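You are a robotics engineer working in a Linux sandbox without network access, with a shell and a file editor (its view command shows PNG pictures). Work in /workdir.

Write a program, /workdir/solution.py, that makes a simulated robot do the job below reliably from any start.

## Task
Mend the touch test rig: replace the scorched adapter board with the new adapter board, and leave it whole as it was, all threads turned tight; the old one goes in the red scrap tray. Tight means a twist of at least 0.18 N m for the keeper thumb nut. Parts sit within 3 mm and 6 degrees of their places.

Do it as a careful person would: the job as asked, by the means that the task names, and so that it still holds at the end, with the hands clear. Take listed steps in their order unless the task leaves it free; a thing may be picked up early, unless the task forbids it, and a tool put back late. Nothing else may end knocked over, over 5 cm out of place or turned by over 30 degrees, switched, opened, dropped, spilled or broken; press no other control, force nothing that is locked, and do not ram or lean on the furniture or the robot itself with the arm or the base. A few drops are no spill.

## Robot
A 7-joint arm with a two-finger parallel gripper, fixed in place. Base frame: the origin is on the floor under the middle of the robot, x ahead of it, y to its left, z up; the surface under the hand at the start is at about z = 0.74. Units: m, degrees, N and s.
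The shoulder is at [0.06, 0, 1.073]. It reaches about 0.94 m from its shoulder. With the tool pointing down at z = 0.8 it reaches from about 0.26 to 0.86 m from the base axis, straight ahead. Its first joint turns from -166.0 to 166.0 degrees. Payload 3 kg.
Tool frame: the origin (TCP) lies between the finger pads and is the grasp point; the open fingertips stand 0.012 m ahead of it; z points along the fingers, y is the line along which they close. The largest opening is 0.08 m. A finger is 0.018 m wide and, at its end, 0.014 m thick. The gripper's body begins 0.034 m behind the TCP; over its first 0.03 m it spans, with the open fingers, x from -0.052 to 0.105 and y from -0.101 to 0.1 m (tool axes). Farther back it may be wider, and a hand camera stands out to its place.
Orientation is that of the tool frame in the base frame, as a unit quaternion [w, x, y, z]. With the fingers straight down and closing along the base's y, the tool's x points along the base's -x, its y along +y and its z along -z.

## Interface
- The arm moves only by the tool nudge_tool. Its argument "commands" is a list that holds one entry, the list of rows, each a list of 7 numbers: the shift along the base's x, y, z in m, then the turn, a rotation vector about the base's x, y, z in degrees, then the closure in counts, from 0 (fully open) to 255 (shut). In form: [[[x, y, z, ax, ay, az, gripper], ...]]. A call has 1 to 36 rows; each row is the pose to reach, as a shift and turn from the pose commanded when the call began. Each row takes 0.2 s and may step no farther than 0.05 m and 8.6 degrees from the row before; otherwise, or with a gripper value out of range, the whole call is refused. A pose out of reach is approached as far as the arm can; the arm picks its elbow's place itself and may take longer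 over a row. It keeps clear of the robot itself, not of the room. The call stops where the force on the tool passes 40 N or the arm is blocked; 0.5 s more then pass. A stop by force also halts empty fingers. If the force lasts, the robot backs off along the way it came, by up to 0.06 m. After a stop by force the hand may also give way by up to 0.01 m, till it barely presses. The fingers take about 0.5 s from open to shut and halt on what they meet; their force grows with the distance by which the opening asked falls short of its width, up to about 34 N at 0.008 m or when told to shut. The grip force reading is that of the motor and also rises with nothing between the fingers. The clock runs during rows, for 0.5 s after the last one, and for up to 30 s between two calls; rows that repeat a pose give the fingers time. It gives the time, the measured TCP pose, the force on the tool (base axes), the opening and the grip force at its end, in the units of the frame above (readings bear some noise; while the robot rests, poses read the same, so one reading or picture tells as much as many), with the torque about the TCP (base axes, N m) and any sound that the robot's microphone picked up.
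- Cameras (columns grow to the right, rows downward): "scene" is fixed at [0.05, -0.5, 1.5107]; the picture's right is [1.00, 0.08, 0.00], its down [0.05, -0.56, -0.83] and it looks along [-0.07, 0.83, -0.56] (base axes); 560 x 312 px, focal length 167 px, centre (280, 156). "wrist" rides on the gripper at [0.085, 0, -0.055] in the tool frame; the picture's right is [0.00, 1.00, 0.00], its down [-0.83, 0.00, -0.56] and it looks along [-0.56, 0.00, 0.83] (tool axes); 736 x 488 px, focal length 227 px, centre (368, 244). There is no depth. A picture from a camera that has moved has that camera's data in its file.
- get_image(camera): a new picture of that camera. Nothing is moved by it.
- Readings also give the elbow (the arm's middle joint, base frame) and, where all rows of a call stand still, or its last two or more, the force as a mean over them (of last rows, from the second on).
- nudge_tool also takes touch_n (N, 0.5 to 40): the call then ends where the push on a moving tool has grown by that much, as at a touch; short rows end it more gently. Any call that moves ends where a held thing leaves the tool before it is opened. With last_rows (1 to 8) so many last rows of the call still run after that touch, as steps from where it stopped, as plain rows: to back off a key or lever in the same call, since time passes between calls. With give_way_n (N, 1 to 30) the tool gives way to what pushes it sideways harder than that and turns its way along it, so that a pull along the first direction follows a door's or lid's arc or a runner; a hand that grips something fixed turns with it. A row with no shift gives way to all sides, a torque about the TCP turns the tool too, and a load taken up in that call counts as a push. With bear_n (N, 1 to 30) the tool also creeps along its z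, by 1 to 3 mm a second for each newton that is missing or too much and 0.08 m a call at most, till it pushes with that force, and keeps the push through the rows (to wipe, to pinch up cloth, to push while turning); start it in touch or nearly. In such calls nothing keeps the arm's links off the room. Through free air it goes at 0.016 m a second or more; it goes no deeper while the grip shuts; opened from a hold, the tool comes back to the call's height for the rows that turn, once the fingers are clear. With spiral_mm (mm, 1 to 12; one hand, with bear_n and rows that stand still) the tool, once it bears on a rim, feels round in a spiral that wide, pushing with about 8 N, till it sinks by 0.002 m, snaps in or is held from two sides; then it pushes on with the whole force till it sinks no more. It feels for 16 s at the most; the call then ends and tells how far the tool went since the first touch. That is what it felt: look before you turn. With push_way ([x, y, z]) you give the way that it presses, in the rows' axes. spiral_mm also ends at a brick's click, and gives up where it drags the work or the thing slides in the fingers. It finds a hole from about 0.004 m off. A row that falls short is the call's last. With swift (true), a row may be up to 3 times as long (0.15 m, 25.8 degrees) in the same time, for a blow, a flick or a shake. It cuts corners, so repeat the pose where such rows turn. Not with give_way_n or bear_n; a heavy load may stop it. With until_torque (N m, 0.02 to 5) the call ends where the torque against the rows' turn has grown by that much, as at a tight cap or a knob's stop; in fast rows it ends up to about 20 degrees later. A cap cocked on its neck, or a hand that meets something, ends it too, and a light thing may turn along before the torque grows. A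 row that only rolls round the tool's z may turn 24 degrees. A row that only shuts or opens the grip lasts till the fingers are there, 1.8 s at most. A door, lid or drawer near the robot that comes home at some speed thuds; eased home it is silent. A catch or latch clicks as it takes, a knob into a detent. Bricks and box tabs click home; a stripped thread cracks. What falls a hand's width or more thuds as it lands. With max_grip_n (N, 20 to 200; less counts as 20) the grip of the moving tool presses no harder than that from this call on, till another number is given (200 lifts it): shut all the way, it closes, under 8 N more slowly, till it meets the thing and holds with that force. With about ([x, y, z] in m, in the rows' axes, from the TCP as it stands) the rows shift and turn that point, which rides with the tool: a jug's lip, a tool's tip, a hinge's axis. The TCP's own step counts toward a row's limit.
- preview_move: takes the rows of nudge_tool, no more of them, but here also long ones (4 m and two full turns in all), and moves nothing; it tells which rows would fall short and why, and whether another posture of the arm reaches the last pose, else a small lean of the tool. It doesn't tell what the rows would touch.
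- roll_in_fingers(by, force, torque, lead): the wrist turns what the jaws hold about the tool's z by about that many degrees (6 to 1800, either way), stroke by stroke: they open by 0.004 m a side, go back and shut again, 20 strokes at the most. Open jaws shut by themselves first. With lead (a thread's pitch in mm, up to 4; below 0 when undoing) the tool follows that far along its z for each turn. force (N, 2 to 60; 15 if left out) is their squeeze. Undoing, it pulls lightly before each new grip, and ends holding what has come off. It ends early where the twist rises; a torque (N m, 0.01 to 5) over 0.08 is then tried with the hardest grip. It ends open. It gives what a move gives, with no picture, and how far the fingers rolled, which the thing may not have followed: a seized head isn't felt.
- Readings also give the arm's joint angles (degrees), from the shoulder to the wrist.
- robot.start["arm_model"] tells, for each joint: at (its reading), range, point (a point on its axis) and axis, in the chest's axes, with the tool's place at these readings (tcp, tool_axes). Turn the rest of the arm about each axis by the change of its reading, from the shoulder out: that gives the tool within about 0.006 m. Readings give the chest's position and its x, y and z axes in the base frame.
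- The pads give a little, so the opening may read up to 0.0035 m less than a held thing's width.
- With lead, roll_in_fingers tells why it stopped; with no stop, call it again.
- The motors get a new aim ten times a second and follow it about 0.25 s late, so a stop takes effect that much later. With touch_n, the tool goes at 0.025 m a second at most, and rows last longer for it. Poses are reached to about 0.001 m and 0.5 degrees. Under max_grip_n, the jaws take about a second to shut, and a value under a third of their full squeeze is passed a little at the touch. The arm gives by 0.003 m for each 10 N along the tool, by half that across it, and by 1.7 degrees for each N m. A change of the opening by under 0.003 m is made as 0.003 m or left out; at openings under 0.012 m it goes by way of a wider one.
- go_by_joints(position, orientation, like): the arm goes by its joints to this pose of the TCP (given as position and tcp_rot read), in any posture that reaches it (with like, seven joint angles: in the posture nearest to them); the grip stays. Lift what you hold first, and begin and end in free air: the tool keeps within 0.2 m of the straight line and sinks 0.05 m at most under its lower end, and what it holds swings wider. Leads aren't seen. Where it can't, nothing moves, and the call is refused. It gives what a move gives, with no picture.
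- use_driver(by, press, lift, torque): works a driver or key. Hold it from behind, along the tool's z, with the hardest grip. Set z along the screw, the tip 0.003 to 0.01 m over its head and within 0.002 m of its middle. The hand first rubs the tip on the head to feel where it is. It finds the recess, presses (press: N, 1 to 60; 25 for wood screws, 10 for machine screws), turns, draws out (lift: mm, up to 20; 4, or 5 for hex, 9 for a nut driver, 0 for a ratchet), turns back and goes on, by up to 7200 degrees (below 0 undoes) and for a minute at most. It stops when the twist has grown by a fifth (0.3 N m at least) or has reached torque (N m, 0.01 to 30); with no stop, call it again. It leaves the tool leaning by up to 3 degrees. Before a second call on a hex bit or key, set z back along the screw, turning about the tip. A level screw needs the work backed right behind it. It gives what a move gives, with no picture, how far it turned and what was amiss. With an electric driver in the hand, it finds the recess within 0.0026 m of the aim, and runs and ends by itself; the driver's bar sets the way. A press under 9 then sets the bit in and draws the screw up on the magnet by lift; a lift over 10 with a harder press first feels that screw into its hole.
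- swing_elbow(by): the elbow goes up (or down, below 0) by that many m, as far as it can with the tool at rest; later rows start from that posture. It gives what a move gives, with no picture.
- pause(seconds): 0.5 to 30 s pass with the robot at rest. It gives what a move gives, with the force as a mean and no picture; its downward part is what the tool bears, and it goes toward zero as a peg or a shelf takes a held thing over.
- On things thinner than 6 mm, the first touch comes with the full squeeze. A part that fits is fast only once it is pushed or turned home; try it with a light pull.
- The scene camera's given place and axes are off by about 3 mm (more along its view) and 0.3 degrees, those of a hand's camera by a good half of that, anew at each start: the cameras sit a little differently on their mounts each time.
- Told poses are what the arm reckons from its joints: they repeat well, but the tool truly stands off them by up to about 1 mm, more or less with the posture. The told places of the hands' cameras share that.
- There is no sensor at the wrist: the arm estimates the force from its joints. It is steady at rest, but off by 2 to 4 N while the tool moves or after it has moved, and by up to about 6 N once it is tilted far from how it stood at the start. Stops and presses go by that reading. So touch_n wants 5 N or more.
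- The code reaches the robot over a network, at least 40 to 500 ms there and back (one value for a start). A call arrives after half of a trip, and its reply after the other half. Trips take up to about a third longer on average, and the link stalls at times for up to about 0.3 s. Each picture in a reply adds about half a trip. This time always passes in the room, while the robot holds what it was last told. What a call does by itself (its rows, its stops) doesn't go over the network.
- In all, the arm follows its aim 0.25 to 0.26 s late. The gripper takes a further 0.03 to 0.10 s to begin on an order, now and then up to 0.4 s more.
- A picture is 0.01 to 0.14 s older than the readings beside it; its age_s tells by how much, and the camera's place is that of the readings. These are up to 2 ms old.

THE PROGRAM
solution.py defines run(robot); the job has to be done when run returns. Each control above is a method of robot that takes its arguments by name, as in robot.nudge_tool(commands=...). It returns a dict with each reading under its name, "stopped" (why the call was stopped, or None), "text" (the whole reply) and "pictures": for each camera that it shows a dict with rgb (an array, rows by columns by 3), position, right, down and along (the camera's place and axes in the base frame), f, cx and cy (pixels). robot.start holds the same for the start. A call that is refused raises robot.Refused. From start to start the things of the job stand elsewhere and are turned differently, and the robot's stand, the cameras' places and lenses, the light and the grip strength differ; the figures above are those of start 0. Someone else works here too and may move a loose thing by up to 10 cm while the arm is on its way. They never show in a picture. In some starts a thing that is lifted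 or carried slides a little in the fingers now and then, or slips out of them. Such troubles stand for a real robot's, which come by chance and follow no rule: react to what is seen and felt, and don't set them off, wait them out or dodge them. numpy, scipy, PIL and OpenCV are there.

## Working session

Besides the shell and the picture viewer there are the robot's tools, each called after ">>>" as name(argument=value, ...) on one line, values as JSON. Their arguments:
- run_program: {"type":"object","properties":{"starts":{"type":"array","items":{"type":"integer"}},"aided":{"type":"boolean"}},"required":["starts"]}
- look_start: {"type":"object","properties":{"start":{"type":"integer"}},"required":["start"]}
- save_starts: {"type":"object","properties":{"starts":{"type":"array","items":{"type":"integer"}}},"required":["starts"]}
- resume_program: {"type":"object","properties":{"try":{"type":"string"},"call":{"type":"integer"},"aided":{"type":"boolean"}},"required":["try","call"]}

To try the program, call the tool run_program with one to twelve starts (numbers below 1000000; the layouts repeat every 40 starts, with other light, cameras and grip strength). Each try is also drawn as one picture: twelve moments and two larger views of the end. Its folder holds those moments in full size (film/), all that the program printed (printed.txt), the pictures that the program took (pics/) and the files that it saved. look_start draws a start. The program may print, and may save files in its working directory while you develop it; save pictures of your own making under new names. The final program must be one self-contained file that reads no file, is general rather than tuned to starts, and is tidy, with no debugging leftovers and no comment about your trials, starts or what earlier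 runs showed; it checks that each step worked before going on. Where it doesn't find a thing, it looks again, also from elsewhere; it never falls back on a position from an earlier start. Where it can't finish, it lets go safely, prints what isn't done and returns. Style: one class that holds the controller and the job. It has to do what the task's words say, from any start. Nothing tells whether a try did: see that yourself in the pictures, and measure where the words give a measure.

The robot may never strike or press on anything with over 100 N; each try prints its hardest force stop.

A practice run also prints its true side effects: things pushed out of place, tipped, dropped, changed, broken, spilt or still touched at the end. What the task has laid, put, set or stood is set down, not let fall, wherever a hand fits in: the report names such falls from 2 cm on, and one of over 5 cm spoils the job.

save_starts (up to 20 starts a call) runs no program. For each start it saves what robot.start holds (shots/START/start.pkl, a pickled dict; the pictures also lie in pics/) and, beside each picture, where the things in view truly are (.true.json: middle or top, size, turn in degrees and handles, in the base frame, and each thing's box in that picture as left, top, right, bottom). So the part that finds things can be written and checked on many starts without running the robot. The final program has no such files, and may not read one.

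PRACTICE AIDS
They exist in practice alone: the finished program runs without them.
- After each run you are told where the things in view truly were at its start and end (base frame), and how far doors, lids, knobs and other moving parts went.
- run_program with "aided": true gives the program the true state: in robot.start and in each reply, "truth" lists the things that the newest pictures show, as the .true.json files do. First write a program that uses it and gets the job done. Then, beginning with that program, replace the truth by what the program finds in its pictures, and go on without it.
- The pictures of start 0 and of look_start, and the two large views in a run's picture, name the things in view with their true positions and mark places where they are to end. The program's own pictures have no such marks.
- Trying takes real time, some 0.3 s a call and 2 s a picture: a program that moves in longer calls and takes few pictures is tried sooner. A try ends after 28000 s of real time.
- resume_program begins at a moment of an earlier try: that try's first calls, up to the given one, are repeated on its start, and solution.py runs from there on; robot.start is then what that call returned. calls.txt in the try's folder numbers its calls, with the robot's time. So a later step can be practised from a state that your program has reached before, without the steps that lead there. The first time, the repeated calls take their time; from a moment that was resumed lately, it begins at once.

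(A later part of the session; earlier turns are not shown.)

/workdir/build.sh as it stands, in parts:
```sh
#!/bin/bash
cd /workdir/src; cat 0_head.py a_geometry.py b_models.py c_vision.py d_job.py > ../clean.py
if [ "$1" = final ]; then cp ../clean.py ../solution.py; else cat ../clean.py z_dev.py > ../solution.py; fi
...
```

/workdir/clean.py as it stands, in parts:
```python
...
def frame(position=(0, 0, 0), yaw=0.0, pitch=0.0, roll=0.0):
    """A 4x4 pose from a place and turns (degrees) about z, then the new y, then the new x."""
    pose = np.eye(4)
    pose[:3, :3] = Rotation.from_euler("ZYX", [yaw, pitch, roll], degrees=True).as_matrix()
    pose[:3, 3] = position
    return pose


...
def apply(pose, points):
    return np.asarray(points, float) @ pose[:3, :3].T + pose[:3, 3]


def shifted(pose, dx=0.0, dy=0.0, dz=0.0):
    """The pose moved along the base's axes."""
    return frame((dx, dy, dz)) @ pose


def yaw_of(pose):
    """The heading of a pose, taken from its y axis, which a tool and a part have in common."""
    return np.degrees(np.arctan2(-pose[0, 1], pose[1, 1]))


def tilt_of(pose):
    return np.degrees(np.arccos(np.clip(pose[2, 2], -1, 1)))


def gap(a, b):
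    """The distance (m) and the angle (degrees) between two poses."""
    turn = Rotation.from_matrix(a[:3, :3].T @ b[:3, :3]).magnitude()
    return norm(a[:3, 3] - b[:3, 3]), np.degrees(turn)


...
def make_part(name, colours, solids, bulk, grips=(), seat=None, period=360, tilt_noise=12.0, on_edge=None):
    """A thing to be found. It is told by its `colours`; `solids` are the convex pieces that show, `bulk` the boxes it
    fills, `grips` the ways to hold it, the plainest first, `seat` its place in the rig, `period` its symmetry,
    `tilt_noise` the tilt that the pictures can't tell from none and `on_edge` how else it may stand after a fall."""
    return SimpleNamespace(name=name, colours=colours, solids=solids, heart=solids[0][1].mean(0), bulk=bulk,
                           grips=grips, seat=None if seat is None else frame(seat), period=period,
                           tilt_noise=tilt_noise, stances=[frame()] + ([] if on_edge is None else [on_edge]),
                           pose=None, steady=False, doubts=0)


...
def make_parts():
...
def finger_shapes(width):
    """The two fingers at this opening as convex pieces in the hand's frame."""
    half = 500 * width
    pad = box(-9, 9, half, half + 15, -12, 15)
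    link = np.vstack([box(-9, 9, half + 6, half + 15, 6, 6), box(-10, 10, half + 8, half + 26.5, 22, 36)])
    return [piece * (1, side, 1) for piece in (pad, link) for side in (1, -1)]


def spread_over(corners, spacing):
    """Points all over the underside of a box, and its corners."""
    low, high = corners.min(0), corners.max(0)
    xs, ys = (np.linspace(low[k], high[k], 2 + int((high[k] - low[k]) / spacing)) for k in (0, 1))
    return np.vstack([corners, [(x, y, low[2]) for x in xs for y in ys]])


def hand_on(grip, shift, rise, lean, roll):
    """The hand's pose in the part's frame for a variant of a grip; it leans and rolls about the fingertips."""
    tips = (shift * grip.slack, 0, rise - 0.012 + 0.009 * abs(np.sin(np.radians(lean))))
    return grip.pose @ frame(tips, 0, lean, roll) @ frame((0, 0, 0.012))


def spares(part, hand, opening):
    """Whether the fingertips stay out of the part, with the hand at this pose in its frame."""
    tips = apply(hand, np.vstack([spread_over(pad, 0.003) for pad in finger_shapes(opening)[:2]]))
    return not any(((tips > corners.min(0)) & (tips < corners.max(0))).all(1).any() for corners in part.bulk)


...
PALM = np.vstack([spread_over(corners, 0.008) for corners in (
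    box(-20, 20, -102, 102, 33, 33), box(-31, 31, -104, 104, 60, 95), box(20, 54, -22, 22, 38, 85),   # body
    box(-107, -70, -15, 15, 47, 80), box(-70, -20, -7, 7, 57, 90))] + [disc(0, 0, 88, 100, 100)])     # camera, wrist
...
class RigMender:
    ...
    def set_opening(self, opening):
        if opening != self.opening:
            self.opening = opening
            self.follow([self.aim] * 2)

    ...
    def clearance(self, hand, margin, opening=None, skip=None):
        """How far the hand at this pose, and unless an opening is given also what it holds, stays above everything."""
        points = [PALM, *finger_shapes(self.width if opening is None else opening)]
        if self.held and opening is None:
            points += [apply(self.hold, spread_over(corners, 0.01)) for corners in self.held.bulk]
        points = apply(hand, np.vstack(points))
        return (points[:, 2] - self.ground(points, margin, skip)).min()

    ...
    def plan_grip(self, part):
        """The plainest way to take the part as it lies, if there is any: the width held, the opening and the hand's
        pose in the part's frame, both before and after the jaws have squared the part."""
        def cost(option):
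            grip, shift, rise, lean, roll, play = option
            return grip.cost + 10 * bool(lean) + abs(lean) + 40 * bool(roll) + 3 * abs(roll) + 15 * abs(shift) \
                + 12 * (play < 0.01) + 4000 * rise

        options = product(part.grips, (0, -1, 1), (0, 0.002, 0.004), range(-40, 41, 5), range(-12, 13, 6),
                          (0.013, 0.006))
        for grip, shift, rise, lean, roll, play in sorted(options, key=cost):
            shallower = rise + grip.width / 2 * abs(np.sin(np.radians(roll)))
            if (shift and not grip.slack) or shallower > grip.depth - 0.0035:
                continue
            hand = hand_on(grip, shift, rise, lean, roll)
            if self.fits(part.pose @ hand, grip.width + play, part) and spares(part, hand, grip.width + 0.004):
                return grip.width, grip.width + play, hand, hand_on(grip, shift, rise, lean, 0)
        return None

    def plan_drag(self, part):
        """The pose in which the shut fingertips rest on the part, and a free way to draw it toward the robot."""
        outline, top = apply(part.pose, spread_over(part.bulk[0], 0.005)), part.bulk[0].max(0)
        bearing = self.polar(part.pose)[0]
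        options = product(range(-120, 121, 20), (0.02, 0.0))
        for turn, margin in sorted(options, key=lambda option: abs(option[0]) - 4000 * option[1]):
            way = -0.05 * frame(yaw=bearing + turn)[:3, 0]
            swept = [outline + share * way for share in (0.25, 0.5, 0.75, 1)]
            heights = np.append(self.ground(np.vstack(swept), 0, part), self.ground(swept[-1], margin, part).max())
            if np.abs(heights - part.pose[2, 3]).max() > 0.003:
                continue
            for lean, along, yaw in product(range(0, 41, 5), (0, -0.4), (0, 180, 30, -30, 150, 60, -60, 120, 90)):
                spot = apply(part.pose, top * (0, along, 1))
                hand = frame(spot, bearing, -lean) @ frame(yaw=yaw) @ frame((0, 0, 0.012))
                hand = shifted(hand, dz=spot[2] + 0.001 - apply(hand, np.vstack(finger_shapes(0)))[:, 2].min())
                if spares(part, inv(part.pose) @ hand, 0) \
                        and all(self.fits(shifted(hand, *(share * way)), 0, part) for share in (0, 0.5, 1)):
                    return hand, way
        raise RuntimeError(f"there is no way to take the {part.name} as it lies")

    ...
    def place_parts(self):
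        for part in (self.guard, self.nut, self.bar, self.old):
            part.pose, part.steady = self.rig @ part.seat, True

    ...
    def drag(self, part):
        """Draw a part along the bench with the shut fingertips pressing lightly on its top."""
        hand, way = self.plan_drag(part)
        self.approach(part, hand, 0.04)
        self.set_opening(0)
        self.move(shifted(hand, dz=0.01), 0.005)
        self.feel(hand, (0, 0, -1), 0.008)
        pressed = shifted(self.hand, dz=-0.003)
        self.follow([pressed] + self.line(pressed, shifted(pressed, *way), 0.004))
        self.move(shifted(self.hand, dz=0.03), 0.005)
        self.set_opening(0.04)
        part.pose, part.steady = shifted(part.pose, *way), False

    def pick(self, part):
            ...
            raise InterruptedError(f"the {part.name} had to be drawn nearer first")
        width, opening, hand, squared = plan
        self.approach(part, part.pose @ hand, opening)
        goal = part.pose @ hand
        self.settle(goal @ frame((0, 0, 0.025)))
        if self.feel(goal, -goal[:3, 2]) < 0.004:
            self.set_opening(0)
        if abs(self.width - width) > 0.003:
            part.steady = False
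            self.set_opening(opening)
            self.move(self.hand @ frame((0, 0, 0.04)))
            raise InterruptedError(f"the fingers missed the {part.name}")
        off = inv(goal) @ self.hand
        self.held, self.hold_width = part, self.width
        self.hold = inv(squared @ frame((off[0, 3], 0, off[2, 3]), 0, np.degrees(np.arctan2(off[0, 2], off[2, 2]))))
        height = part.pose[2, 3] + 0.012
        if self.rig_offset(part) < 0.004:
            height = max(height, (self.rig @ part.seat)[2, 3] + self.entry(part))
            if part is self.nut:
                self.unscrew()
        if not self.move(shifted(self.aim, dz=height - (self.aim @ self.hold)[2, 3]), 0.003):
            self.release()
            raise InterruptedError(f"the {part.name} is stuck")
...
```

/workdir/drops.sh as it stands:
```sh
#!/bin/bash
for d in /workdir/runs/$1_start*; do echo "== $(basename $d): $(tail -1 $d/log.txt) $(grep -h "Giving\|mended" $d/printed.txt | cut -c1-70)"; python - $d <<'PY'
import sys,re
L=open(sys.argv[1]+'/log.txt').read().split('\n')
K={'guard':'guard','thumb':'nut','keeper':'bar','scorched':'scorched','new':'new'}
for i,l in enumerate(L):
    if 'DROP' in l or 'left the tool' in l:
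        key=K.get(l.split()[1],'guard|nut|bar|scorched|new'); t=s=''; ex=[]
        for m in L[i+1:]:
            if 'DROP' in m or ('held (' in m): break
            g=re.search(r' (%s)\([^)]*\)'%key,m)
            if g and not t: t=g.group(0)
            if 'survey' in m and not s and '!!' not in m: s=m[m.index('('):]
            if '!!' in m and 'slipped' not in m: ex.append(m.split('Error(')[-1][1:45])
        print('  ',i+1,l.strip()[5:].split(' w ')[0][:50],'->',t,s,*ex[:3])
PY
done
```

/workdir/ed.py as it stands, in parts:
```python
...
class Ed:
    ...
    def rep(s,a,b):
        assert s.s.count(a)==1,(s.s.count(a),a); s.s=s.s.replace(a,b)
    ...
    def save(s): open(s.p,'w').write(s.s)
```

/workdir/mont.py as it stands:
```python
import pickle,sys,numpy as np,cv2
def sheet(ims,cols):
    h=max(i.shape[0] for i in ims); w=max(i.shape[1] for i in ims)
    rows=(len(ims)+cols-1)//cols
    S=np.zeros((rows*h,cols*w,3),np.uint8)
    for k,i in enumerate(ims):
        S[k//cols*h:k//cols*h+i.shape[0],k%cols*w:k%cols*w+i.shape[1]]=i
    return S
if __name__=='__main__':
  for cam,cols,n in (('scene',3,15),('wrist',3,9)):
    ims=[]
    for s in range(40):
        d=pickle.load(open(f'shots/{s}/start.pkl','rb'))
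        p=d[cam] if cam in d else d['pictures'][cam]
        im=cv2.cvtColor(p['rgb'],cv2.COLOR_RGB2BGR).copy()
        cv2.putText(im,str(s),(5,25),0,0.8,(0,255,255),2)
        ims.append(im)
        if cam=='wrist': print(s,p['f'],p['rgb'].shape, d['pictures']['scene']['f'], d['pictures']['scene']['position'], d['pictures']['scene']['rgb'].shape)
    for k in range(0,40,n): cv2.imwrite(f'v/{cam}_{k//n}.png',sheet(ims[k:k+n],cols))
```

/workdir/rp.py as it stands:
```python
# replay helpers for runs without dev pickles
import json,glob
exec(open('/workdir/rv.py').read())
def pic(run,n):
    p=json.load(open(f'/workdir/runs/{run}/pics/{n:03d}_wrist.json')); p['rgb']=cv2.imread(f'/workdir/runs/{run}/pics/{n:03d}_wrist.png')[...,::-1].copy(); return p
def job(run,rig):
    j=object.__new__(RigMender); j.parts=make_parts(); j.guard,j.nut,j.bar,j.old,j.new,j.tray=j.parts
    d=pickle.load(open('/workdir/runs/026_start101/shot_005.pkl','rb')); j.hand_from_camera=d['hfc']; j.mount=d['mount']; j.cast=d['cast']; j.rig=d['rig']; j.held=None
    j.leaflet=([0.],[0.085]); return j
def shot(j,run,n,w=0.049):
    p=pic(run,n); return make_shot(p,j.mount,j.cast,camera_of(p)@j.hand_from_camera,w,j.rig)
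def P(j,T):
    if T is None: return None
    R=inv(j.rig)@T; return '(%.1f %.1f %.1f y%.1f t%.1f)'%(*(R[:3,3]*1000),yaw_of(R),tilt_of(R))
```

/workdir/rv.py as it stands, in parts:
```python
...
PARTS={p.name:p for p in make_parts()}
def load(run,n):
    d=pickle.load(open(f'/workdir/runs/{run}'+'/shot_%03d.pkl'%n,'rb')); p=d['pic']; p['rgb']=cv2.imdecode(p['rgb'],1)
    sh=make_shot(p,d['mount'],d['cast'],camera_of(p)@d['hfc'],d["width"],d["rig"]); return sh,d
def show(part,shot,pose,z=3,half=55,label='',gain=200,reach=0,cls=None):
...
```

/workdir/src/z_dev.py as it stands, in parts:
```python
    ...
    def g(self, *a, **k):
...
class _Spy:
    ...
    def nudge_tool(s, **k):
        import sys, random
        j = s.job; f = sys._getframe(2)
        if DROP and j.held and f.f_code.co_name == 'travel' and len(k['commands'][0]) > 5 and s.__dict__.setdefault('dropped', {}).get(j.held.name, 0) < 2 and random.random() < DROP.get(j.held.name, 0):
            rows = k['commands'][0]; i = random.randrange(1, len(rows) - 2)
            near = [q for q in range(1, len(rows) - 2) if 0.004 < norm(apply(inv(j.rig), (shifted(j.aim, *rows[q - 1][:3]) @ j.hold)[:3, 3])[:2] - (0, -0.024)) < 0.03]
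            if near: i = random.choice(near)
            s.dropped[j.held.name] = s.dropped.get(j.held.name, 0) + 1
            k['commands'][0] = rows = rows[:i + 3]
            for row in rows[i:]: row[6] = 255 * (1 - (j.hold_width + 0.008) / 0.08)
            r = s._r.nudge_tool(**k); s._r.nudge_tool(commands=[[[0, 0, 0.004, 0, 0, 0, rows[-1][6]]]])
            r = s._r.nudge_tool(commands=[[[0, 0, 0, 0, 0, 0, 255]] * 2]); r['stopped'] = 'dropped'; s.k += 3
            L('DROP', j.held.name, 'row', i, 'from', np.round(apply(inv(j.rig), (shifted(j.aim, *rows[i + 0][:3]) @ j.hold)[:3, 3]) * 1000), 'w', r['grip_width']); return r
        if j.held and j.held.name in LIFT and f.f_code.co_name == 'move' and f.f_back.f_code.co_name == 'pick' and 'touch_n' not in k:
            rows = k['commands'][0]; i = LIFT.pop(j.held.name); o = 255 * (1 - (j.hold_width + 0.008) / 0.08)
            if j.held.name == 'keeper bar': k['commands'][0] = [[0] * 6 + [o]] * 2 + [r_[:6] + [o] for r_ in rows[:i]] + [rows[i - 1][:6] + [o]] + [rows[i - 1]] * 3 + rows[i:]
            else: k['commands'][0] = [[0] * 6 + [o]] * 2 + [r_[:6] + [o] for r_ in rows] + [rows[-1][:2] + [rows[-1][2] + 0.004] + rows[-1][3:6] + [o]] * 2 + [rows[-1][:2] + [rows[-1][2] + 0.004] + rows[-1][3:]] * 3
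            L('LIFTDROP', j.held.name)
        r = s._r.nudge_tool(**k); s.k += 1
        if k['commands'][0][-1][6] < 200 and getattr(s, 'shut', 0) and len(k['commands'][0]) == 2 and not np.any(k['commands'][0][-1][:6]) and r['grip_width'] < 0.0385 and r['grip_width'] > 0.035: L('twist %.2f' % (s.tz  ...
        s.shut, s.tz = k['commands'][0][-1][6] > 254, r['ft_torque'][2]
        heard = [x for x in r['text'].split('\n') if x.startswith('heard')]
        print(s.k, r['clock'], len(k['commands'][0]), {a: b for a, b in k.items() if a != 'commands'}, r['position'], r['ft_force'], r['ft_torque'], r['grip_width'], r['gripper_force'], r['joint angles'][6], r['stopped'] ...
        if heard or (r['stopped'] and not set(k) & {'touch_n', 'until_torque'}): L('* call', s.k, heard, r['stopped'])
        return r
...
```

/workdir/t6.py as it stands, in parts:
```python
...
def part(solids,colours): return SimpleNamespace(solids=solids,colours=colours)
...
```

>>> run_program(starts=[41,43,44,47,50,53,55,58], aided=true)

```text
start 41: the program ran to its end; ended at 695 s after 343 calls; force stops 0; side effects: none; picture: runs/029_start41/film.png
truly, at the start (base frame, m): new adapter board middle [0.217, 0.839, 0.749], turned 69.0 degrees; keeper bar middle [0.461, 0.548, 0.786], turned -45.0 degrees; keeper thumb nut middle [0.462, 0.548, 0.798], turned -45.0 degrees; clear guard middle [0.445, 0.565, 0.802], turned -45.0 degrees; scorched adapter board middle [0.431, 0.579, 0.785], turned -45.0 degrees; red scrap tray top [0.639, 0.356, 0.744], turned -45.0 degrees; red scrap tray middle [0.639, 0.356, 0.752], turned -45.0 degrees
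truly, at the end (base frame, m): new adapter board middle [0.431, 0.579, 0.785], turned -45.0 degrees; keeper bar middle [0.462, 0.548, 0.786], turned -46.0 degrees; keeper thumb nut middle [0.462, 0.548, 0.798], turned 69.0 degrees; clear guard middle [0.445, 0.565, 0.802], turned -45.0 degrees; scorched adapter board middle [0.645, 0.35, 0.753], turned -46.0 degrees; red scrap tray top [0.639, 0.356, 0.744], turned -45.0 degrees; red scrap tray middle [0.639, 0.356, 0.752], turned -45.0 degrees; test rig leaflet middle [0.578, 0.735, 0.873], turned -57.0 degrees
Trying again: the keeper bar slipped out of the fingers.
Trying again: the keeper bar slipped out of the fingers.
Trying again: the new board has to be taken anew.
The rig is mended.

start 43: the program ran to its end; ended at 524 s after 310 calls; force stops 0; side effects: none; picture: runs/029_start43/film.png
truly, at the start (base frame, m): new adapter board middle [0.244, 0.698, 0.749], turned -65.0 degrees; keeper bar middle [0.461, 0.548, 0.786], turned -45.0 degrees; keeper thumb nut middle [0.462, 0.548, 0.798], turned -45.0 degrees; clear guard middle [0.445, 0.565, 0.802], turned -45.0 degrees; scorched adapter board middle [0.431, 0.579, 0.785], turned -45.0 degrees; red scrap tray top [0.639, 0.356, 0.744], turned -45.0 degrees
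truly, at the end (base frame, m): new adapter board middle [0.431, 0.579, 0.785], turned -45.0 degrees; keeper bar middle [0.462, 0.549, 0.786], turned -45.0 degrees; keeper thumb nut middle [0.462, 0.548, 0.798], turned 70.0 degrees; clear guard middle [0.445, 0.565, 0.802], turned -45.0 degrees; scorched adapter board middle [0.645, 0.352, 0.753], turned -46.0 degrees; red scrap tray top [0.639, 0.356, 0.744], turned -45.0 degrees; red scrap tray middle [0.639, 0.356, 0.752], turned -45.0 degrees; test rig leaflet middle [0.665, 0.715, 0.873], turned -38.0 degrees
Trying again: the keeper bar slipped out of the fingers.
Trying again: the keeper bar slipped out of the fingers.
Trying again: the thumb nut isn't where it was.
Trying again: the thumb nut has to be taken anew.
The rig is mended.

start 44: the program ran to its end; ended at 693 s after 354 calls; force stops 0; side effects: none; picture: runs/029_start44/film.png
truly, at the start (base frame, m): new adapter board middle [0.248, 0.824, 0.749], turned -97.0 degrees; keeper bar middle [0.532, 0.548, 0.786], turned -45.0 degrees; keeper thumb nut middle [0.533, 0.548, 0.798], turned -45.0 degrees; clear guard middle [0.516, 0.565, 0.802], turned -45.0 degrees; scorched adapter board middle [0.501, 0.579, 0.785], turned -45.0 degrees; red scrap tray top [0.71, 0.356, 0.744], turned -45.0 degrees
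truly, at the end (base frame, m): new adapter board middle [0.501, 0.579, 0.785], turned -45.0 degrees; keeper bar middle [0.532, 0.548, 0.786], turned -46.0 degrees; keeper thumb nut middle [0.533, 0.548, 0.798], turned 55.0 degrees; clear guard middle [0.516, 0.565, 0.802], turned -45.0 degrees; scorched adapter board middle [0.716, 0.351, 0.753], turned -46.0 degrees; red scrap tray top [0.71, 0.356, 0.744], turned -45.0 degrees; red scrap tray middle [0.71, 0.356, 0.752], turned -45.0 degrees; test rig leaflet middle [0.623, 0.784, 0.873], turned -31.0 degrees
Trying again: the keeper bar slipped out of the fingers.
Trying again: the keeper bar slipped out of the fingers.
Trying again: the keeper bar slipped out of the fingers.
Trying again: the fingers missed the keeper bar.
Trying again: the new board has to be taken anew.
Trying again: the keeper bar isn't where it was.
Trying again: the keeper bar has to be taken anew.
The rig is mended.

start 47: the program ran to its end; ended at 428 s after 264 calls; force stops 0; side effects: none; picture: runs/029_start47/film.png
truly, at the start (base frame, m): new adapter board middle [0.211, 0.699, 0.749], turned 23.0 degrees; keeper bar middle [0.461, 0.619, 0.786], turned -45.0 degrees; keeper thumb nut middle [0.462, 0.619, 0.798], turned -45.0 degrees; clear guard middle [0.445, 0.636, 0.802], turned -45.0 degrees; scorched adapter board middle [0.431, 0.65, 0.785], turned -45.0 degrees; red scrap tray top [0.639, 0.427, 0.744], turned -45.0 degrees; red scrap tray middle [0.639, 0.427, 0.752], turned -45.0 degrees
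truly, at the end (base frame, m): new adapter board middle [0.431, 0.65, 0.785], turned -45.0 degrees; keeper bar middle [0.441, 0.618, 0.786], turned -50.0 degrees; keeper thumb nut middle [0.42, 0.561, 0.783], turned 146.0 degrees; clear guard middle [0.479, 0.445, 0.765], turned -45.0 degrees; scorched adapter board middle [0.642, 0.423, 0.753], turned -47.0 degrees; red scrap tray top [0.639, 0.427, 0.744], turned -45.0 degrees; red scrap tray middle [0.639, 0.427, 0.752], turned -45.0 degrees
Trying again: the keeper bar slipped out of the fingers.
Trying again: the fingers missed the keeper bar.
Trying again: the fingers missed the keeper bar.
Trying again: the fingers missed the keeper bar.
Trying again: the fingers missed the keeper bar.
Trying again: the fingers missed the keeper bar.
Trying again: the fingers missed the keeper bar.
Trying again: the fingers missed the keeper bar.
Trying again: the fingers missed the keeper bar.
Trying again: the fingers missed the keeper bar.
Giving up: it went wrong too often. Not done: put the keeper bar back; turn the thumb nut on tight; snap the guard back on.

start 50: the program ran to its end; ended at 359 s after 218 calls; force stops 0; side effects: none; picture: runs/029_start50/film.png
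truly, at the start (base frame, m): new adapter board middle [0.705, 0.331, 0.749], turned 30.0 degrees; keeper bar middle [0.664, 0.062, 0.786], turned -90.0 degrees; keeper thumb nut middle [0.664, 0.061, 0.798], turned -90.0 degrees; clear guard middle [0.664, 0.085, 0.802], turned -90.0 degrees; scorched adapter board middle [0.664, 0.105, 0.785], turned -90.0 degrees; red scrap tray top [0.654, -0.2, 0.744], turned -90.0 degrees
truly, at the end (base frame, m): new adapter board middle [0.705, 0.331, 0.749], turned 30.0 degrees; keeper bar middle [0.647, 0.077, 0.786], turned -98.0 degrees; keeper thumb nut middle [0.593, 0.049, 0.783], turned 93.0 degrees; clear guard middle [0.554, -0.074, 0.765], turned -90.0 degrees; scorched adapter board middle [0.664, 0.105, 0.785], turned -89.0 degrees; red scrap tray top [0.654, -0.2, 0.744], turned -90.0 degrees; test rig leaflet middle [0.92, 0.053, 0.873], turned -91.0 degrees; red scrap tray middle [0.654, -0.2, 0.752], turned -90.0 degrees
Trying again: the keeper bar slipped out of the fingers.
Trying again: the keeper bar slipped out of the fingers.
Trying again: the fingers missed the keeper bar.
Trying again: the fingers missed the keeper bar.
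Trying again: the fingers missed the keeper bar.
Trying again: the fingers missed the keeper bar.
Trying again: the fingers missed the keeper bar.
Trying again: the fingers missed the keeper bar.
Trying again: the fingers missed the keeper bar.
Trying again: the fingers missed the keeper bar.
Giving up: it went wrong too often. Not done: take the keeper bar off; lay the scorched board in the tray; put the new board in; put the keeper bar back; turn the thumb nut on tight; snap the guard back on.

start 53: the program ran to its end; ended at 583 s after 311 calls; force stops 0; side effects: none; picture: runs/029_start53/film.png
truly, at the start (base frame, m): new adapter board middle [0.674, 0.361, 0.751], turned -110.0 degrees; keeper bar middle [0.664, 0.112, 0.786], turned -90.0 degrees; keeper thumb nut middle [0.664, 0.111, 0.798], turned -90.0 degrees; clear guard middle [0.664, 0.135, 0.802], turned -90.0 degrees; scorched adapter board middle [0.664, 0.155, 0.785], turned -90.0 degrees; red scrap tray top [0.654, -0.15, 0.744], turned -90.0 degrees
truly, at the end (base frame, m): new adapter board middle [0.664, 0.155, 0.785], turned -90.0 degrees; keeper bar middle [0.664, 0.112, 0.786], turned -90.0 degrees; keeper thumb nut middle [0.664, 0.111, 0.798], turned 18.0 degrees; clear guard middle [0.664, 0.135, 0.802], turned -90.0 degrees; scorched adapter board middle [0.653, -0.156, 0.753], turned -91.0 degrees; red scrap tray top [0.654, -0.15, 0.744], turned -90.0 degrees; test rig leaflet middle [0.909, 0.191, 0.873], turned -96.0 degrees; red scrap tray middle [0.654, -0.15, 0.752], turned -90.0 degrees
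Trying again: the keeper bar slipped out of the fingers.
Trying again: the keeper bar slipped out of the fingers.
Trying again: the keeper bar isn't where it was.
Trying again: the guard isn't where it was.
The rig is mended.

start 55: the program ran to its end; ended at 577 s after 327 calls; force stops 0; side effects: none; picture: runs/029_start55/film.png
truly, at the start (base frame, m): new adapter board middle [0.331, 0.657, 0.751], turned 26.0 degrees; keeper bar middle [0.567, 0.513, 0.786], turned -45.0 degrees; keeper thumb nut middle [0.568, 0.513, 0.798], turned -45.0 degrees; clear guard middle [0.551, 0.53, 0.802], turned -45.0 degrees; scorched adapter board middle [0.537, 0.544, 0.785], turned -45.0 degrees; red scrap tray top [0.745, 0.321, 0.744], turned -45.0 degrees
truly, at the end (base frame, m): new adapter board middle [0.536, 0.544, 0.785], turned -45.0 degrees; keeper bar middle [0.568, 0.513, 0.786], turned -45.0 degrees; keeper thumb nut middle [0.568, 0.513, 0.798], turned 32.0 degrees; clear guard middle [0.551, 0.53, 0.802], turned -45.0 degrees; scorched adapter board middle [0.749, 0.315, 0.753], turned -46.0 degrees; red scrap tray top [0.745, 0.321, 0.744], turned -45.0 degrees; red scrap tray middle [0.745, 0.321, 0.752], turned -45.0 degrees; test rig leaflet middle [0.726, 0.722, 0.873], turned -49.0 degrees
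Trying again: the keeper bar slipped out of the fingers.
Trying again: the keeper bar slipped out of the fingers.
Trying again: the keeper bar has to be taken anew.
Trying again: the thumb nut isn't where it was.
The rig is mended.

start 58: the program ran to its end; ended at 619 s after 303 calls; force stops 0; side effects: none; picture: runs/029_start58/film.png
truly, at the start (base frame, m): new adapter board middle [0.517, 0.305, 0.749], turned 65.0 degrees; keeper bar middle [0.664, -0.038, 0.786], turned -90.0 degrees; keeper thumb nut middle [0.664, -0.039, 0.798], turned -90.0 degrees; clear guard middle [0.664, -0.015, 0.802], turned -90.0 degrees; scorched adapter board middle [0.664, 0.005, 0.785], turned -90.0 degrees; red scrap tray top [0.654, -0.3, 0.744], turned -90.0 degrees
truly, at the end (base frame, m): new adapter board middle [0.664, 0.005, 0.785], turned -90.0 degrees; keeper bar middle [0.664, -0.038, 0.786], turned -90.0 degrees; keeper thumb nut middle [0.664, -0.039, 0.798], turned 10.0 degrees; clear guard middle [0.664, -0.015, 0.802], turned -90.0 degrees; scorched adapter board middle [0.655, -0.306, 0.753], turned -91.0 degrees; red scrap tray top [0.654, -0.3, 0.744], turned -90.0 degrees; test rig leaflet middle [0.891, 0.05, 0.873], turned -100.0 degrees; red scrap tray middle [0.654, -0.3, 0.752], turned -90.0 degrees
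Trying again: the keeper bar slipped out of the fingers.
Trying again: the keeper bar slipped out of the fingers.
Trying again: the guard isn't where it was.
The rig is mended.
```

```bash
cd /workdir; ./drops.sh 029 | cut -c1-170; for s in 47 50; do echo == $s; tail -22 runs/029_start$s/log.txt | cut -c1-150; tail -9 runs/029_start$s/rows.txt | cut -c1-150; done; grep -n -B14 "missed" runs/029_start44/log.txt | cut -c1-150; python - <<'E'
from rv import *
import glob
ims=[]
for run in ('029_start47','029_start50'):
  n=len(glob.glob('/workdir/runs/%s/shot_*.pkl'%run))
  for k in (n-1,n):
    s,d=load(run,k); ims.append(show(PARTS['keeper bar'],s,d['poses']['keeper bar'],z=2,half=100))
cv2.imwrite('v/g.png',np.hstack(ims))
E
```

```text
== 029_start41: end t=695 real=501 calls=343 The rig is mended.
   48 keeper bar row 3 from [-35.   5.  30.] ->  bar(-18, -8, 10, 2, 0) (-18.1 -7.2 6.5 y2.3 t0.0)
   65 keeper bar row 3 from [-35.   6.  30.] ->  bar(-17, -7, 10, 4, 0) (-18.0 -7.1 6.4 y3.8 t0.0)
== 029_start43: end t=524 real=397 calls=310 The rig is mended.
   48 keeper bar row 3 from [-35.   5.  30.] ->  bar(-71, 11, 4, 6, 180) (-71.7 9.4 -0.1 y6.4 t0.0)
   65 keeper bar row 2 from [-72.  10.  27.] ->  bar(-72, 10, 4, -1, 180) (-71.8 8.9 0.1 y-1.4 t0.0)
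== 029_start44: end t=693 real=479 calls=354 The rig is mended.
   46 l 113 [] stopped in row 9: the held thing left the ->  bar(-1, -24, 10, 3, 0) (-0.6 -23.1 6.0 y2.6 t0.0)
   63 keeper bar row 3 from [-35.   5.  30.] ->  bar(-22, -11, 10, -13, 0) (-21.5 -10.5 6.2 y-13.0 t0.0)
   80 keeper bar row 3 from [-32.  -1.  30.] ->  bar(-20, -13, 10, -1, 0) (-19.9 -12.4 5.4 y-1.3 t0.0) the fingers missed the keeper bar')
== 029_start47: end t=428 real=327 calls=264 Giving up: it went wrong too often. Not done: put the keeper bar back;
   96 keeper bar row 5 from [  0. -24.  40.] ->  bar(-15, -10, 10, -5, 0) (-13.8 -9.6 5.3 y-5.5 t12.3) the fingers missed the keeper bar') the fingers missed the keeper b
== 029_start50: end t=359 real=285 calls=218 Giving up: it went wrong too often. Not done: take the keeper bar off;
   48 keeper bar row 3 from [-35.   5.  30.] ->  bar(-19, -6, 10, -2, 5) (-19.1 -6.4 5.6 y-3.8 t0.0)
   65 keeper bar row 2 from [-20.  -6.  40.] ->  bar(-17, -8, 10, -8, 0) (-17.0 -8.0 5.6 y-8.2 t0.0) the fingers missed the keeper bar') the fingers missed the keeper bar
== 029_start53: end t=583 real=442 calls=311 The rig is mended.
   48 keeper bar row 3 from [-35.   5.  30.] ->  bar(-28, -5, 10, 11, 1) (-27.7 -4.8 5.7 y10.5 t0.0)
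   65 keeper bar row 4 from [-49.  14.  22.] ->  bar(-61, 3, 4, -12, 0) (-61.1 3.1 -0.4 y-11.9 t0.0) the keeper bar isn't where it was")
== 029_start55: end t=577 real=443 calls=327 The rig is mended.
   48 keeper bar row 3 from [-35.   4.  30.] ->  bar(-46, -2, 7, -2, 162) (-43.7 -2.2 3.4 y-1.9 t20.3)
   64 keeper bar row 2 from [-45.  -2.  30.] ->  bar(-58, 1, 10, -16, 90) (-61.7 2.7 9.4 y-16.8 t89.6)
== 029_start58: end t=619 real=459 calls=303 The rig is mended.
   48 keeper bar row 3 from [-35.   5.  30.] ->  bar(-31, 0, 10, 1, 10) (-31.4 -0.3 6.1 y1.2 t0.0)
   65 keeper bar row 1 from [-31.  -0.  38.] ->  bar(-48, 2, 4, 7, 180) (-47.9 1.9 -0.2 y7.4 t0.0)
== 47
  survey keeper bar None (-15.6 -9.5 5.8 y-5.5 t0.0)
  plan_grip ('(-0.0 -12.0 14.0 r[ 0.  0. 90.])', 0.02, 0.033)
  [pic 47] 
    q=0.93
  confirm keeper bar True (-15.3 -9.7 5.8 y-5.4 t0.0)
  feel short 15.7 off [ 0.5 -0.8]
  !! pick InterruptedError('the fingers missed the keeper bar')
> install keeper bar t=408
  [pic 48] 
  sight keeper bar True (-15.5 -9.7 5.8 y-5.6 t0.0)
  [pic 49] 
  sight keeper bar True (-15.7 -9.7 5.8 y-5.5 t0.0)
    q=0.91
    q=0.91
  survey keeper bar None (-15.5 -9.7 5.8 y-5.6 t0.0)
  plan_grip ('(-0.0 -12.0 14.0 r[ 0.  0. 90.])', 0.02, 0.033)
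  [pic 50] 
    q=0.93
  confirm keeper bar True (-15.5 -9.7 5.8 y-5.4 t0.0)
  feel short 15.6 off [ 0.1 -0.4]
  !! pick InterruptedError('the fingers missed the keeper bar')
end t=428 real=327 calls=264
254 414.8 13 {} [0.449, 0.63, 0.8813] [0.8, -1.4, 0.6] [0.01, 0.04, -0.08] 0.033 0.1 -31.3  
256 417.2 8 {} [0.4483, 0.6079, 0.8357] [0.7, -1.9, 2.0] [0.05, 0.1, 0.04] 0.033 0.1 -59.4  
258 418.7 4 {} [0.4481, 0.609, 0.8205] [0.7, -0.3, 1.2] [-0.03, 0.05, 0.08] 0.033 0.0 -59.6  
259 419.7 2 {} [0.4482, 0.6088, 0.8206] [0.7, -0.4, 1.4] [-0.02, 0.05, 0.0] 0.033 0.1 -59.7  
260 421.3 7 {'touch_n': 7.0} [0.4484, 0.6094, 0.8115] [-0.9, -0.7, 1.8] [0.0, -0.12, 0.04] 0.033 0.1 -59.6 stopped in row 5: the force on the tool cha
261 422.4 4 {'touch_n': 7.0} [0.4485, 0.6092, 0.8114] [-0.5, -2.0, 2.4] [0.06, -0.04, 0.01] 0.033 0.0 -59.5 stopped in row 3: the force on the tool ch
262 423.9 5 {} [0.4477, 0.6082, 0.851] [0.0, -1.6, -0.7] [0.12, 0.07, -0.08] 0.033 0.0 -59.9  
263 425.3 4 {} [0.448, 0.6082, 0.8816] [1.3, -0.8, 0.1] [0.02, 0.13, -0.05] 0.033 0.0 -60.4  
264 427.8 10 {} [0.3564, 0.4632, 0.9504] [0.3, -0.9, 0.4] [0.05, 0.06, 0.02] 0.033 0.1 4.1  
== 50
  survey keeper bar None (-17.2 -7.9 5.9 y-8.0 t0.0)
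  plan_grip ('(-0.0 -12.0 14.0 r[ 0.  0. 90.])', 0.02, 0.033)
  [pic 36] 
    q=0.91
  confirm keeper bar True (-17.4 -7.7 5.9 y-8.1 t0.0)
  feel short 15.3 off [ 0.3 -0.7]
  !! pick InterruptedError('the fingers missed the keeper bar')
> take_off keeper bar t=339
  [pic 37] 
  sight keeper bar True (-17.2 -7.9 5.9 y-8.0 t0.0)
  [pic 38] 
  sight keeper bar True (-17.3 -7.8 5.9 y-8.2 t0.0)
    q=0.88
    q=0.87
  survey keeper bar None (-17.3 -7.9 6.1 y-8.1 t0.0)
  plan_grip ('(-0.0 -12.0 14.0 r[ 0.  0. 90.])', 0.02, 0.033)
  [pic 39] 
    q=0.91
  confirm keeper bar True (-17.3 -7.9 6.1 y-8.1 t0.0)
  feel short 15.1 off [-0.2  0.1]
  !! pick InterruptedError('the fingers missed the keeper bar')
end t=359 real=285 calls=218
207 342.7 17 {} [0.6606, 0.079, 0.8815] [-0.7, -2.3, -0.6] [0.19, -0.08, 0.09] 0.034 0.0 28.4  
209 346.1 13 {} [0.6604, 0.0787, 0.882] [-2.3, -0.9, -0.7] [0.24, -0.13, 0.02] 0.034 0.0 -36.7  
211 348.8 9 {} [0.6441, 0.0651, 0.8363] [-2.6, -0.5, -0.7] [0.12, -0.26, 0.14] 0.034 0.1 -68.3  
213 350.6 5 {} [0.6445, 0.065, 0.8208] [-1.5, -2.0, 1.4] [0.41, -0.18, 0.09] 0.034 0.1 -67.9  
214 352.1 7 {'touch_n': 7.0} [0.6444, 0.0651, 0.8112] [-3.4, -0.1, 1.3] [0.1, -0.24, -0.01] 0.034 0.1 -67.5 stopped in row 5: the force on the tool ch
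215 353.2 4 {'touch_n': 7.0} [0.6445, 0.065, 0.8112] [-2.4, -1.2, -0.5] [0.2, -0.13, 0.05] 0.034 0.0 -67.5 stopped in row 2: the force on the tool cha
216 354.8 5 {} [0.6446, 0.0648, 0.8511] [-1.9, -1.7, -1.6] [0.17, 0.02, 0.11] 0.034 0.0 -68.8  
217 356.1 4 {} [0.6444, 0.065, 0.8811] [-2.8, -0.8, -0.2] [0.11, -0.35, 0.11] 0.034 0.0 -69.7  
218 358.7 10 {} [0.6065, 0.0612, 0.9496] [-1.4, -1.0, -0.7] [0.09, -0.29, -0.03] 0.034 0.1 1.4  
81-    !! park InterruptedError('the keeper bar slipped out of the fingers')
82-> take_off keeper bar t=278
83-  [pic 19]  bar(-20, -13, 10, -1, 0) scorched(0, 19, 9, 0, 0)
84-  sight keeper bar True (-21.7 -11.8 7.2 y-0.1 t1.5)
85-  [pic 20] 
86-  sight keeper bar True (-20.6 -12.9 7.2 y-1.6 t1.5)
87-    q=0.84
88-    q=0.85
89-  survey keeper bar None (-19.9 -12.4 5.4 y-1.3 t0.0)
90-  plan_grip ('(-0.0 -12.0 16.0 r[ 0.  0. 90.])', 0.02, 0.033)
91-  [pic 21] 
92-    q=0.89
93-  confirm keeper bar True (-20.4 -12.1 5.4 y-1.5 t0.0)
94-  feel short 14.6 off [-0.4 -0.1]
95:  !! pick InterruptedError('the fingers missed the keeper bar')
```

View /workdir/v/g.png

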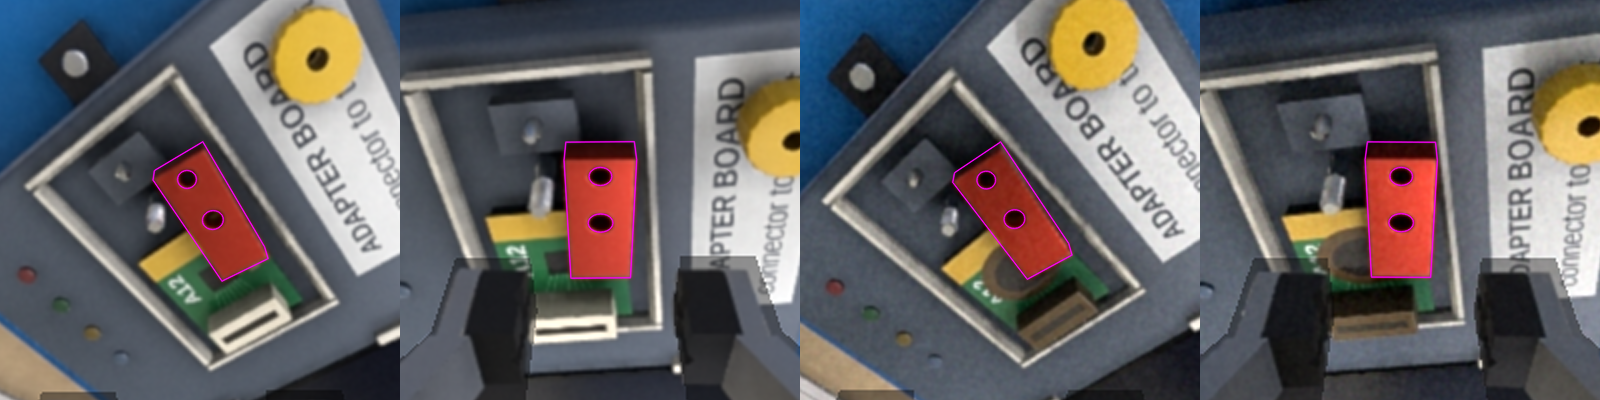

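```bash
cd /workdir; python - <<'E'
from ed import Ed
e=Ed('b_models.py')
e.rep("pose=None, steady=False, doubts=0)","pose=None, steady=False, doubts=0, missed=[])")
e.rep('''def hand_on(''','''def finger_points(width):
    """Points all over the two fingertips at this opening, and the corners of the fingers behind them."""
    shapes = finger_shapes(width)
    return np.vstack([spread_over(pad, 0.003) for pad in shapes[:2]] + shapes[2:])


def hand_on(''')
e.rep('''    """Whether the fingertips stay out of the part, with the hand at this pose in its frame."""
    tips = apply(hand, np.vstack([spread_over(pad, 0.003) for pad in finger_shapes(opening)[:2]]))
''','''    """Whether the fingers stay out of the part, with the hand at this pose in its frame."""
    tips = apply(hand, finger_points(opening))
''')
e.save()
e=Ed('d_job.py')
e.rep("points = [PALM, *finger_shapes(self.width if opening is None else opening)]","points = [PALM, finger_points(self.width if opening is None else opening)]")
e.rep("apply(hand, np.vstack(finger_shapes(0)))[:, 2].min()","apply(hand, finger_points(0))[:, 2].min()")
e.rep('''        """The plainest way to take the part as it lies, if there is any: the width held, the opening and the hand's
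        pose in the part's frame, both before and after the jaws have squared the part."""''',
'''        """The plainest way to take the part as it lies that hasn't just missed, if there is any: the width held, the
        opening and the hand's pose in the part's frame, both before and after the jaws have squared the part."""''')
e.rep('''            hand = hand_on(grip, shift, rise, lean, roll)
            if self.fits''','''            hand = hand_on(grip, shift, rise, lean, roll)
            if any(np.less(gap(hand, missed), (0.006, 18)).all() for missed in part.missed[-4:]):
                continue
            if self.fits''')
e.rep('''            part.steady = False
            self.set_opening(opening)
''','''            part.steady = False
            part.missed.append(hand)
            self.set_opening(opening)
''')
e.rep('''        self.held, self.hold_width = part, self.width
''','''        self.held, self.hold_width, part.missed = part, self.width, []
''')
e.rep('''        part.pose, part.steady = shifted(part.pose, *way), False
''','''        part.pose, part.steady, part.missed = shifted(part.pose, *way), False, []
''')
e.save()
E
./build.sh; awk 'length>120' clean.py; cat > t33.py <<'E'
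exec(open('/workdir/rp.py').read())
import time
for run,n in (('029_start47',50),('029_start50',39),('029_start44',21)):
    s,d=load(run,n); j=object.__new__(RigMender); j.parts=make_parts(); j.guard,j.nut,j.bar,j.old,j.new,j.tray=j.parts; j.rig=d['rig']; j.held=None; j.leaflet=([0.],[0.085]); j.shoulder=np.array([0.06,0,1.073])
    for p in j.parts: p.pose=d['poses'][p.name]
    print(run,P(j,j.bar.pose))
    for k in range(3):
        t=time.time(); r=j.plan_grip(j.bar); print('  ',r and (r[0],r[1],P(j,j.bar.pose@r[2])),'%.1fs'%(time.time()-t))
        if r: j.bar.missed.append(r[2])
# plain grips at the seats and a sweep of bar poses in the pocket
s,d=load('029_start47',5); j.rig=d['rig']; j.bar.missed=[]
for p in j.parts: p.pose=None
j.place_parts()
for p in (j.guard,j.nut,j.bar,j.old):
    r=j.plan_grip(p); print(p.name,r[0],r[1],np.round(r[2][:3,3]*1e3,1),round(yaw_of(r[2])),round(tilt_of(r[2]))); p.pose=None
j.new.pose=j.rig@j.new.seat; rng=np.random.default_rng(0); bad=0; T=[]
for k in range(60):
    st=j.bar.stances[k%2]; x=rng.choice([-1,1])*rng.uniform(13 if k%2==0 else 8,30); j.bar.pose=j.rig@frame((x/1e3,rng.uniform(-0.035,0.003),0.006),rng.uniform(-15,15))@st
    t=time.time(); r=j.plan_grip(j.bar); T.append(time.time()-t)
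    if r is None: bad+=1; print('none',P(j,j.bar.pose))
print(bad,np.percentile(T,(50,90,100)))
E
python t33.py
```

```text
1171 clean.py
029_start47 (-15.5 -9.7 5.8 y-5.6 t0.0)
   (0.02, 0.033, '(-14.4 2.2 19.8 y84.4 t0.0)') 0.0s
   (0.02, 0.033, '(-14.9 -2.9 22.8 y84.4 t35.0)') 0.1s
   (0.02, 0.033, '(-14.8 -1.9 22.2 y84.4 t20.0)') 0.1s
029_start50 (-17.3 -7.9 6.1 y-8.1 t0.0)
   (0.02, 0.033, '(-15.6 4.0 20.1 y81.9 t0.0)') 0.0s
   (0.02, 0.033, '(-16.6 -2.8 22.8 y81.9 t25.0)') 0.0s
   (0.02, 0.033, '(-16.2 -0.0 22.4 y81.9 t20.0)') 0.1s
029_start44 (-19.9 -12.4 5.4 y-1.3 t0.0)
   (0.02, 0.033, '(-19.7 -0.4 21.4 y88.7 t0.0)') 0.0s
   (0.02, 0.033, '(-19.8 -4.5 23.8 y88.7 t20.0)') 0.1s
   (0.02, 0.033, '(-19.6 3.7 23.8 y88.7 t20.0)') 0.1s
guard 0.036 0.048999999999999995 [ 0.  0. 51.] 0 0
thumb nut 0.026 0.039 [ 0.   0.  14.5] 0 0
keeper bar 0.02 0.033 [ 0.  0. 14.] 90 0
scorched board 0.014 0.027 [ 0. 18. 21.] 0 0
0 [0.03247213 0.05667021 0.05911207]
```

```bash
cd /workdir; cp -r src src_v6; sed -i "s/^DROP = .*/DROP = {'keeper bar': 0.7, 'guard': 0.2, 'new board': 0.3, 'scorched board': 0.4}/; s/            if near: i = /            if near and j.held is j.bar: i = /" src/z_dev.py; ./build.sh
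```

```text
1171 clean.py
```

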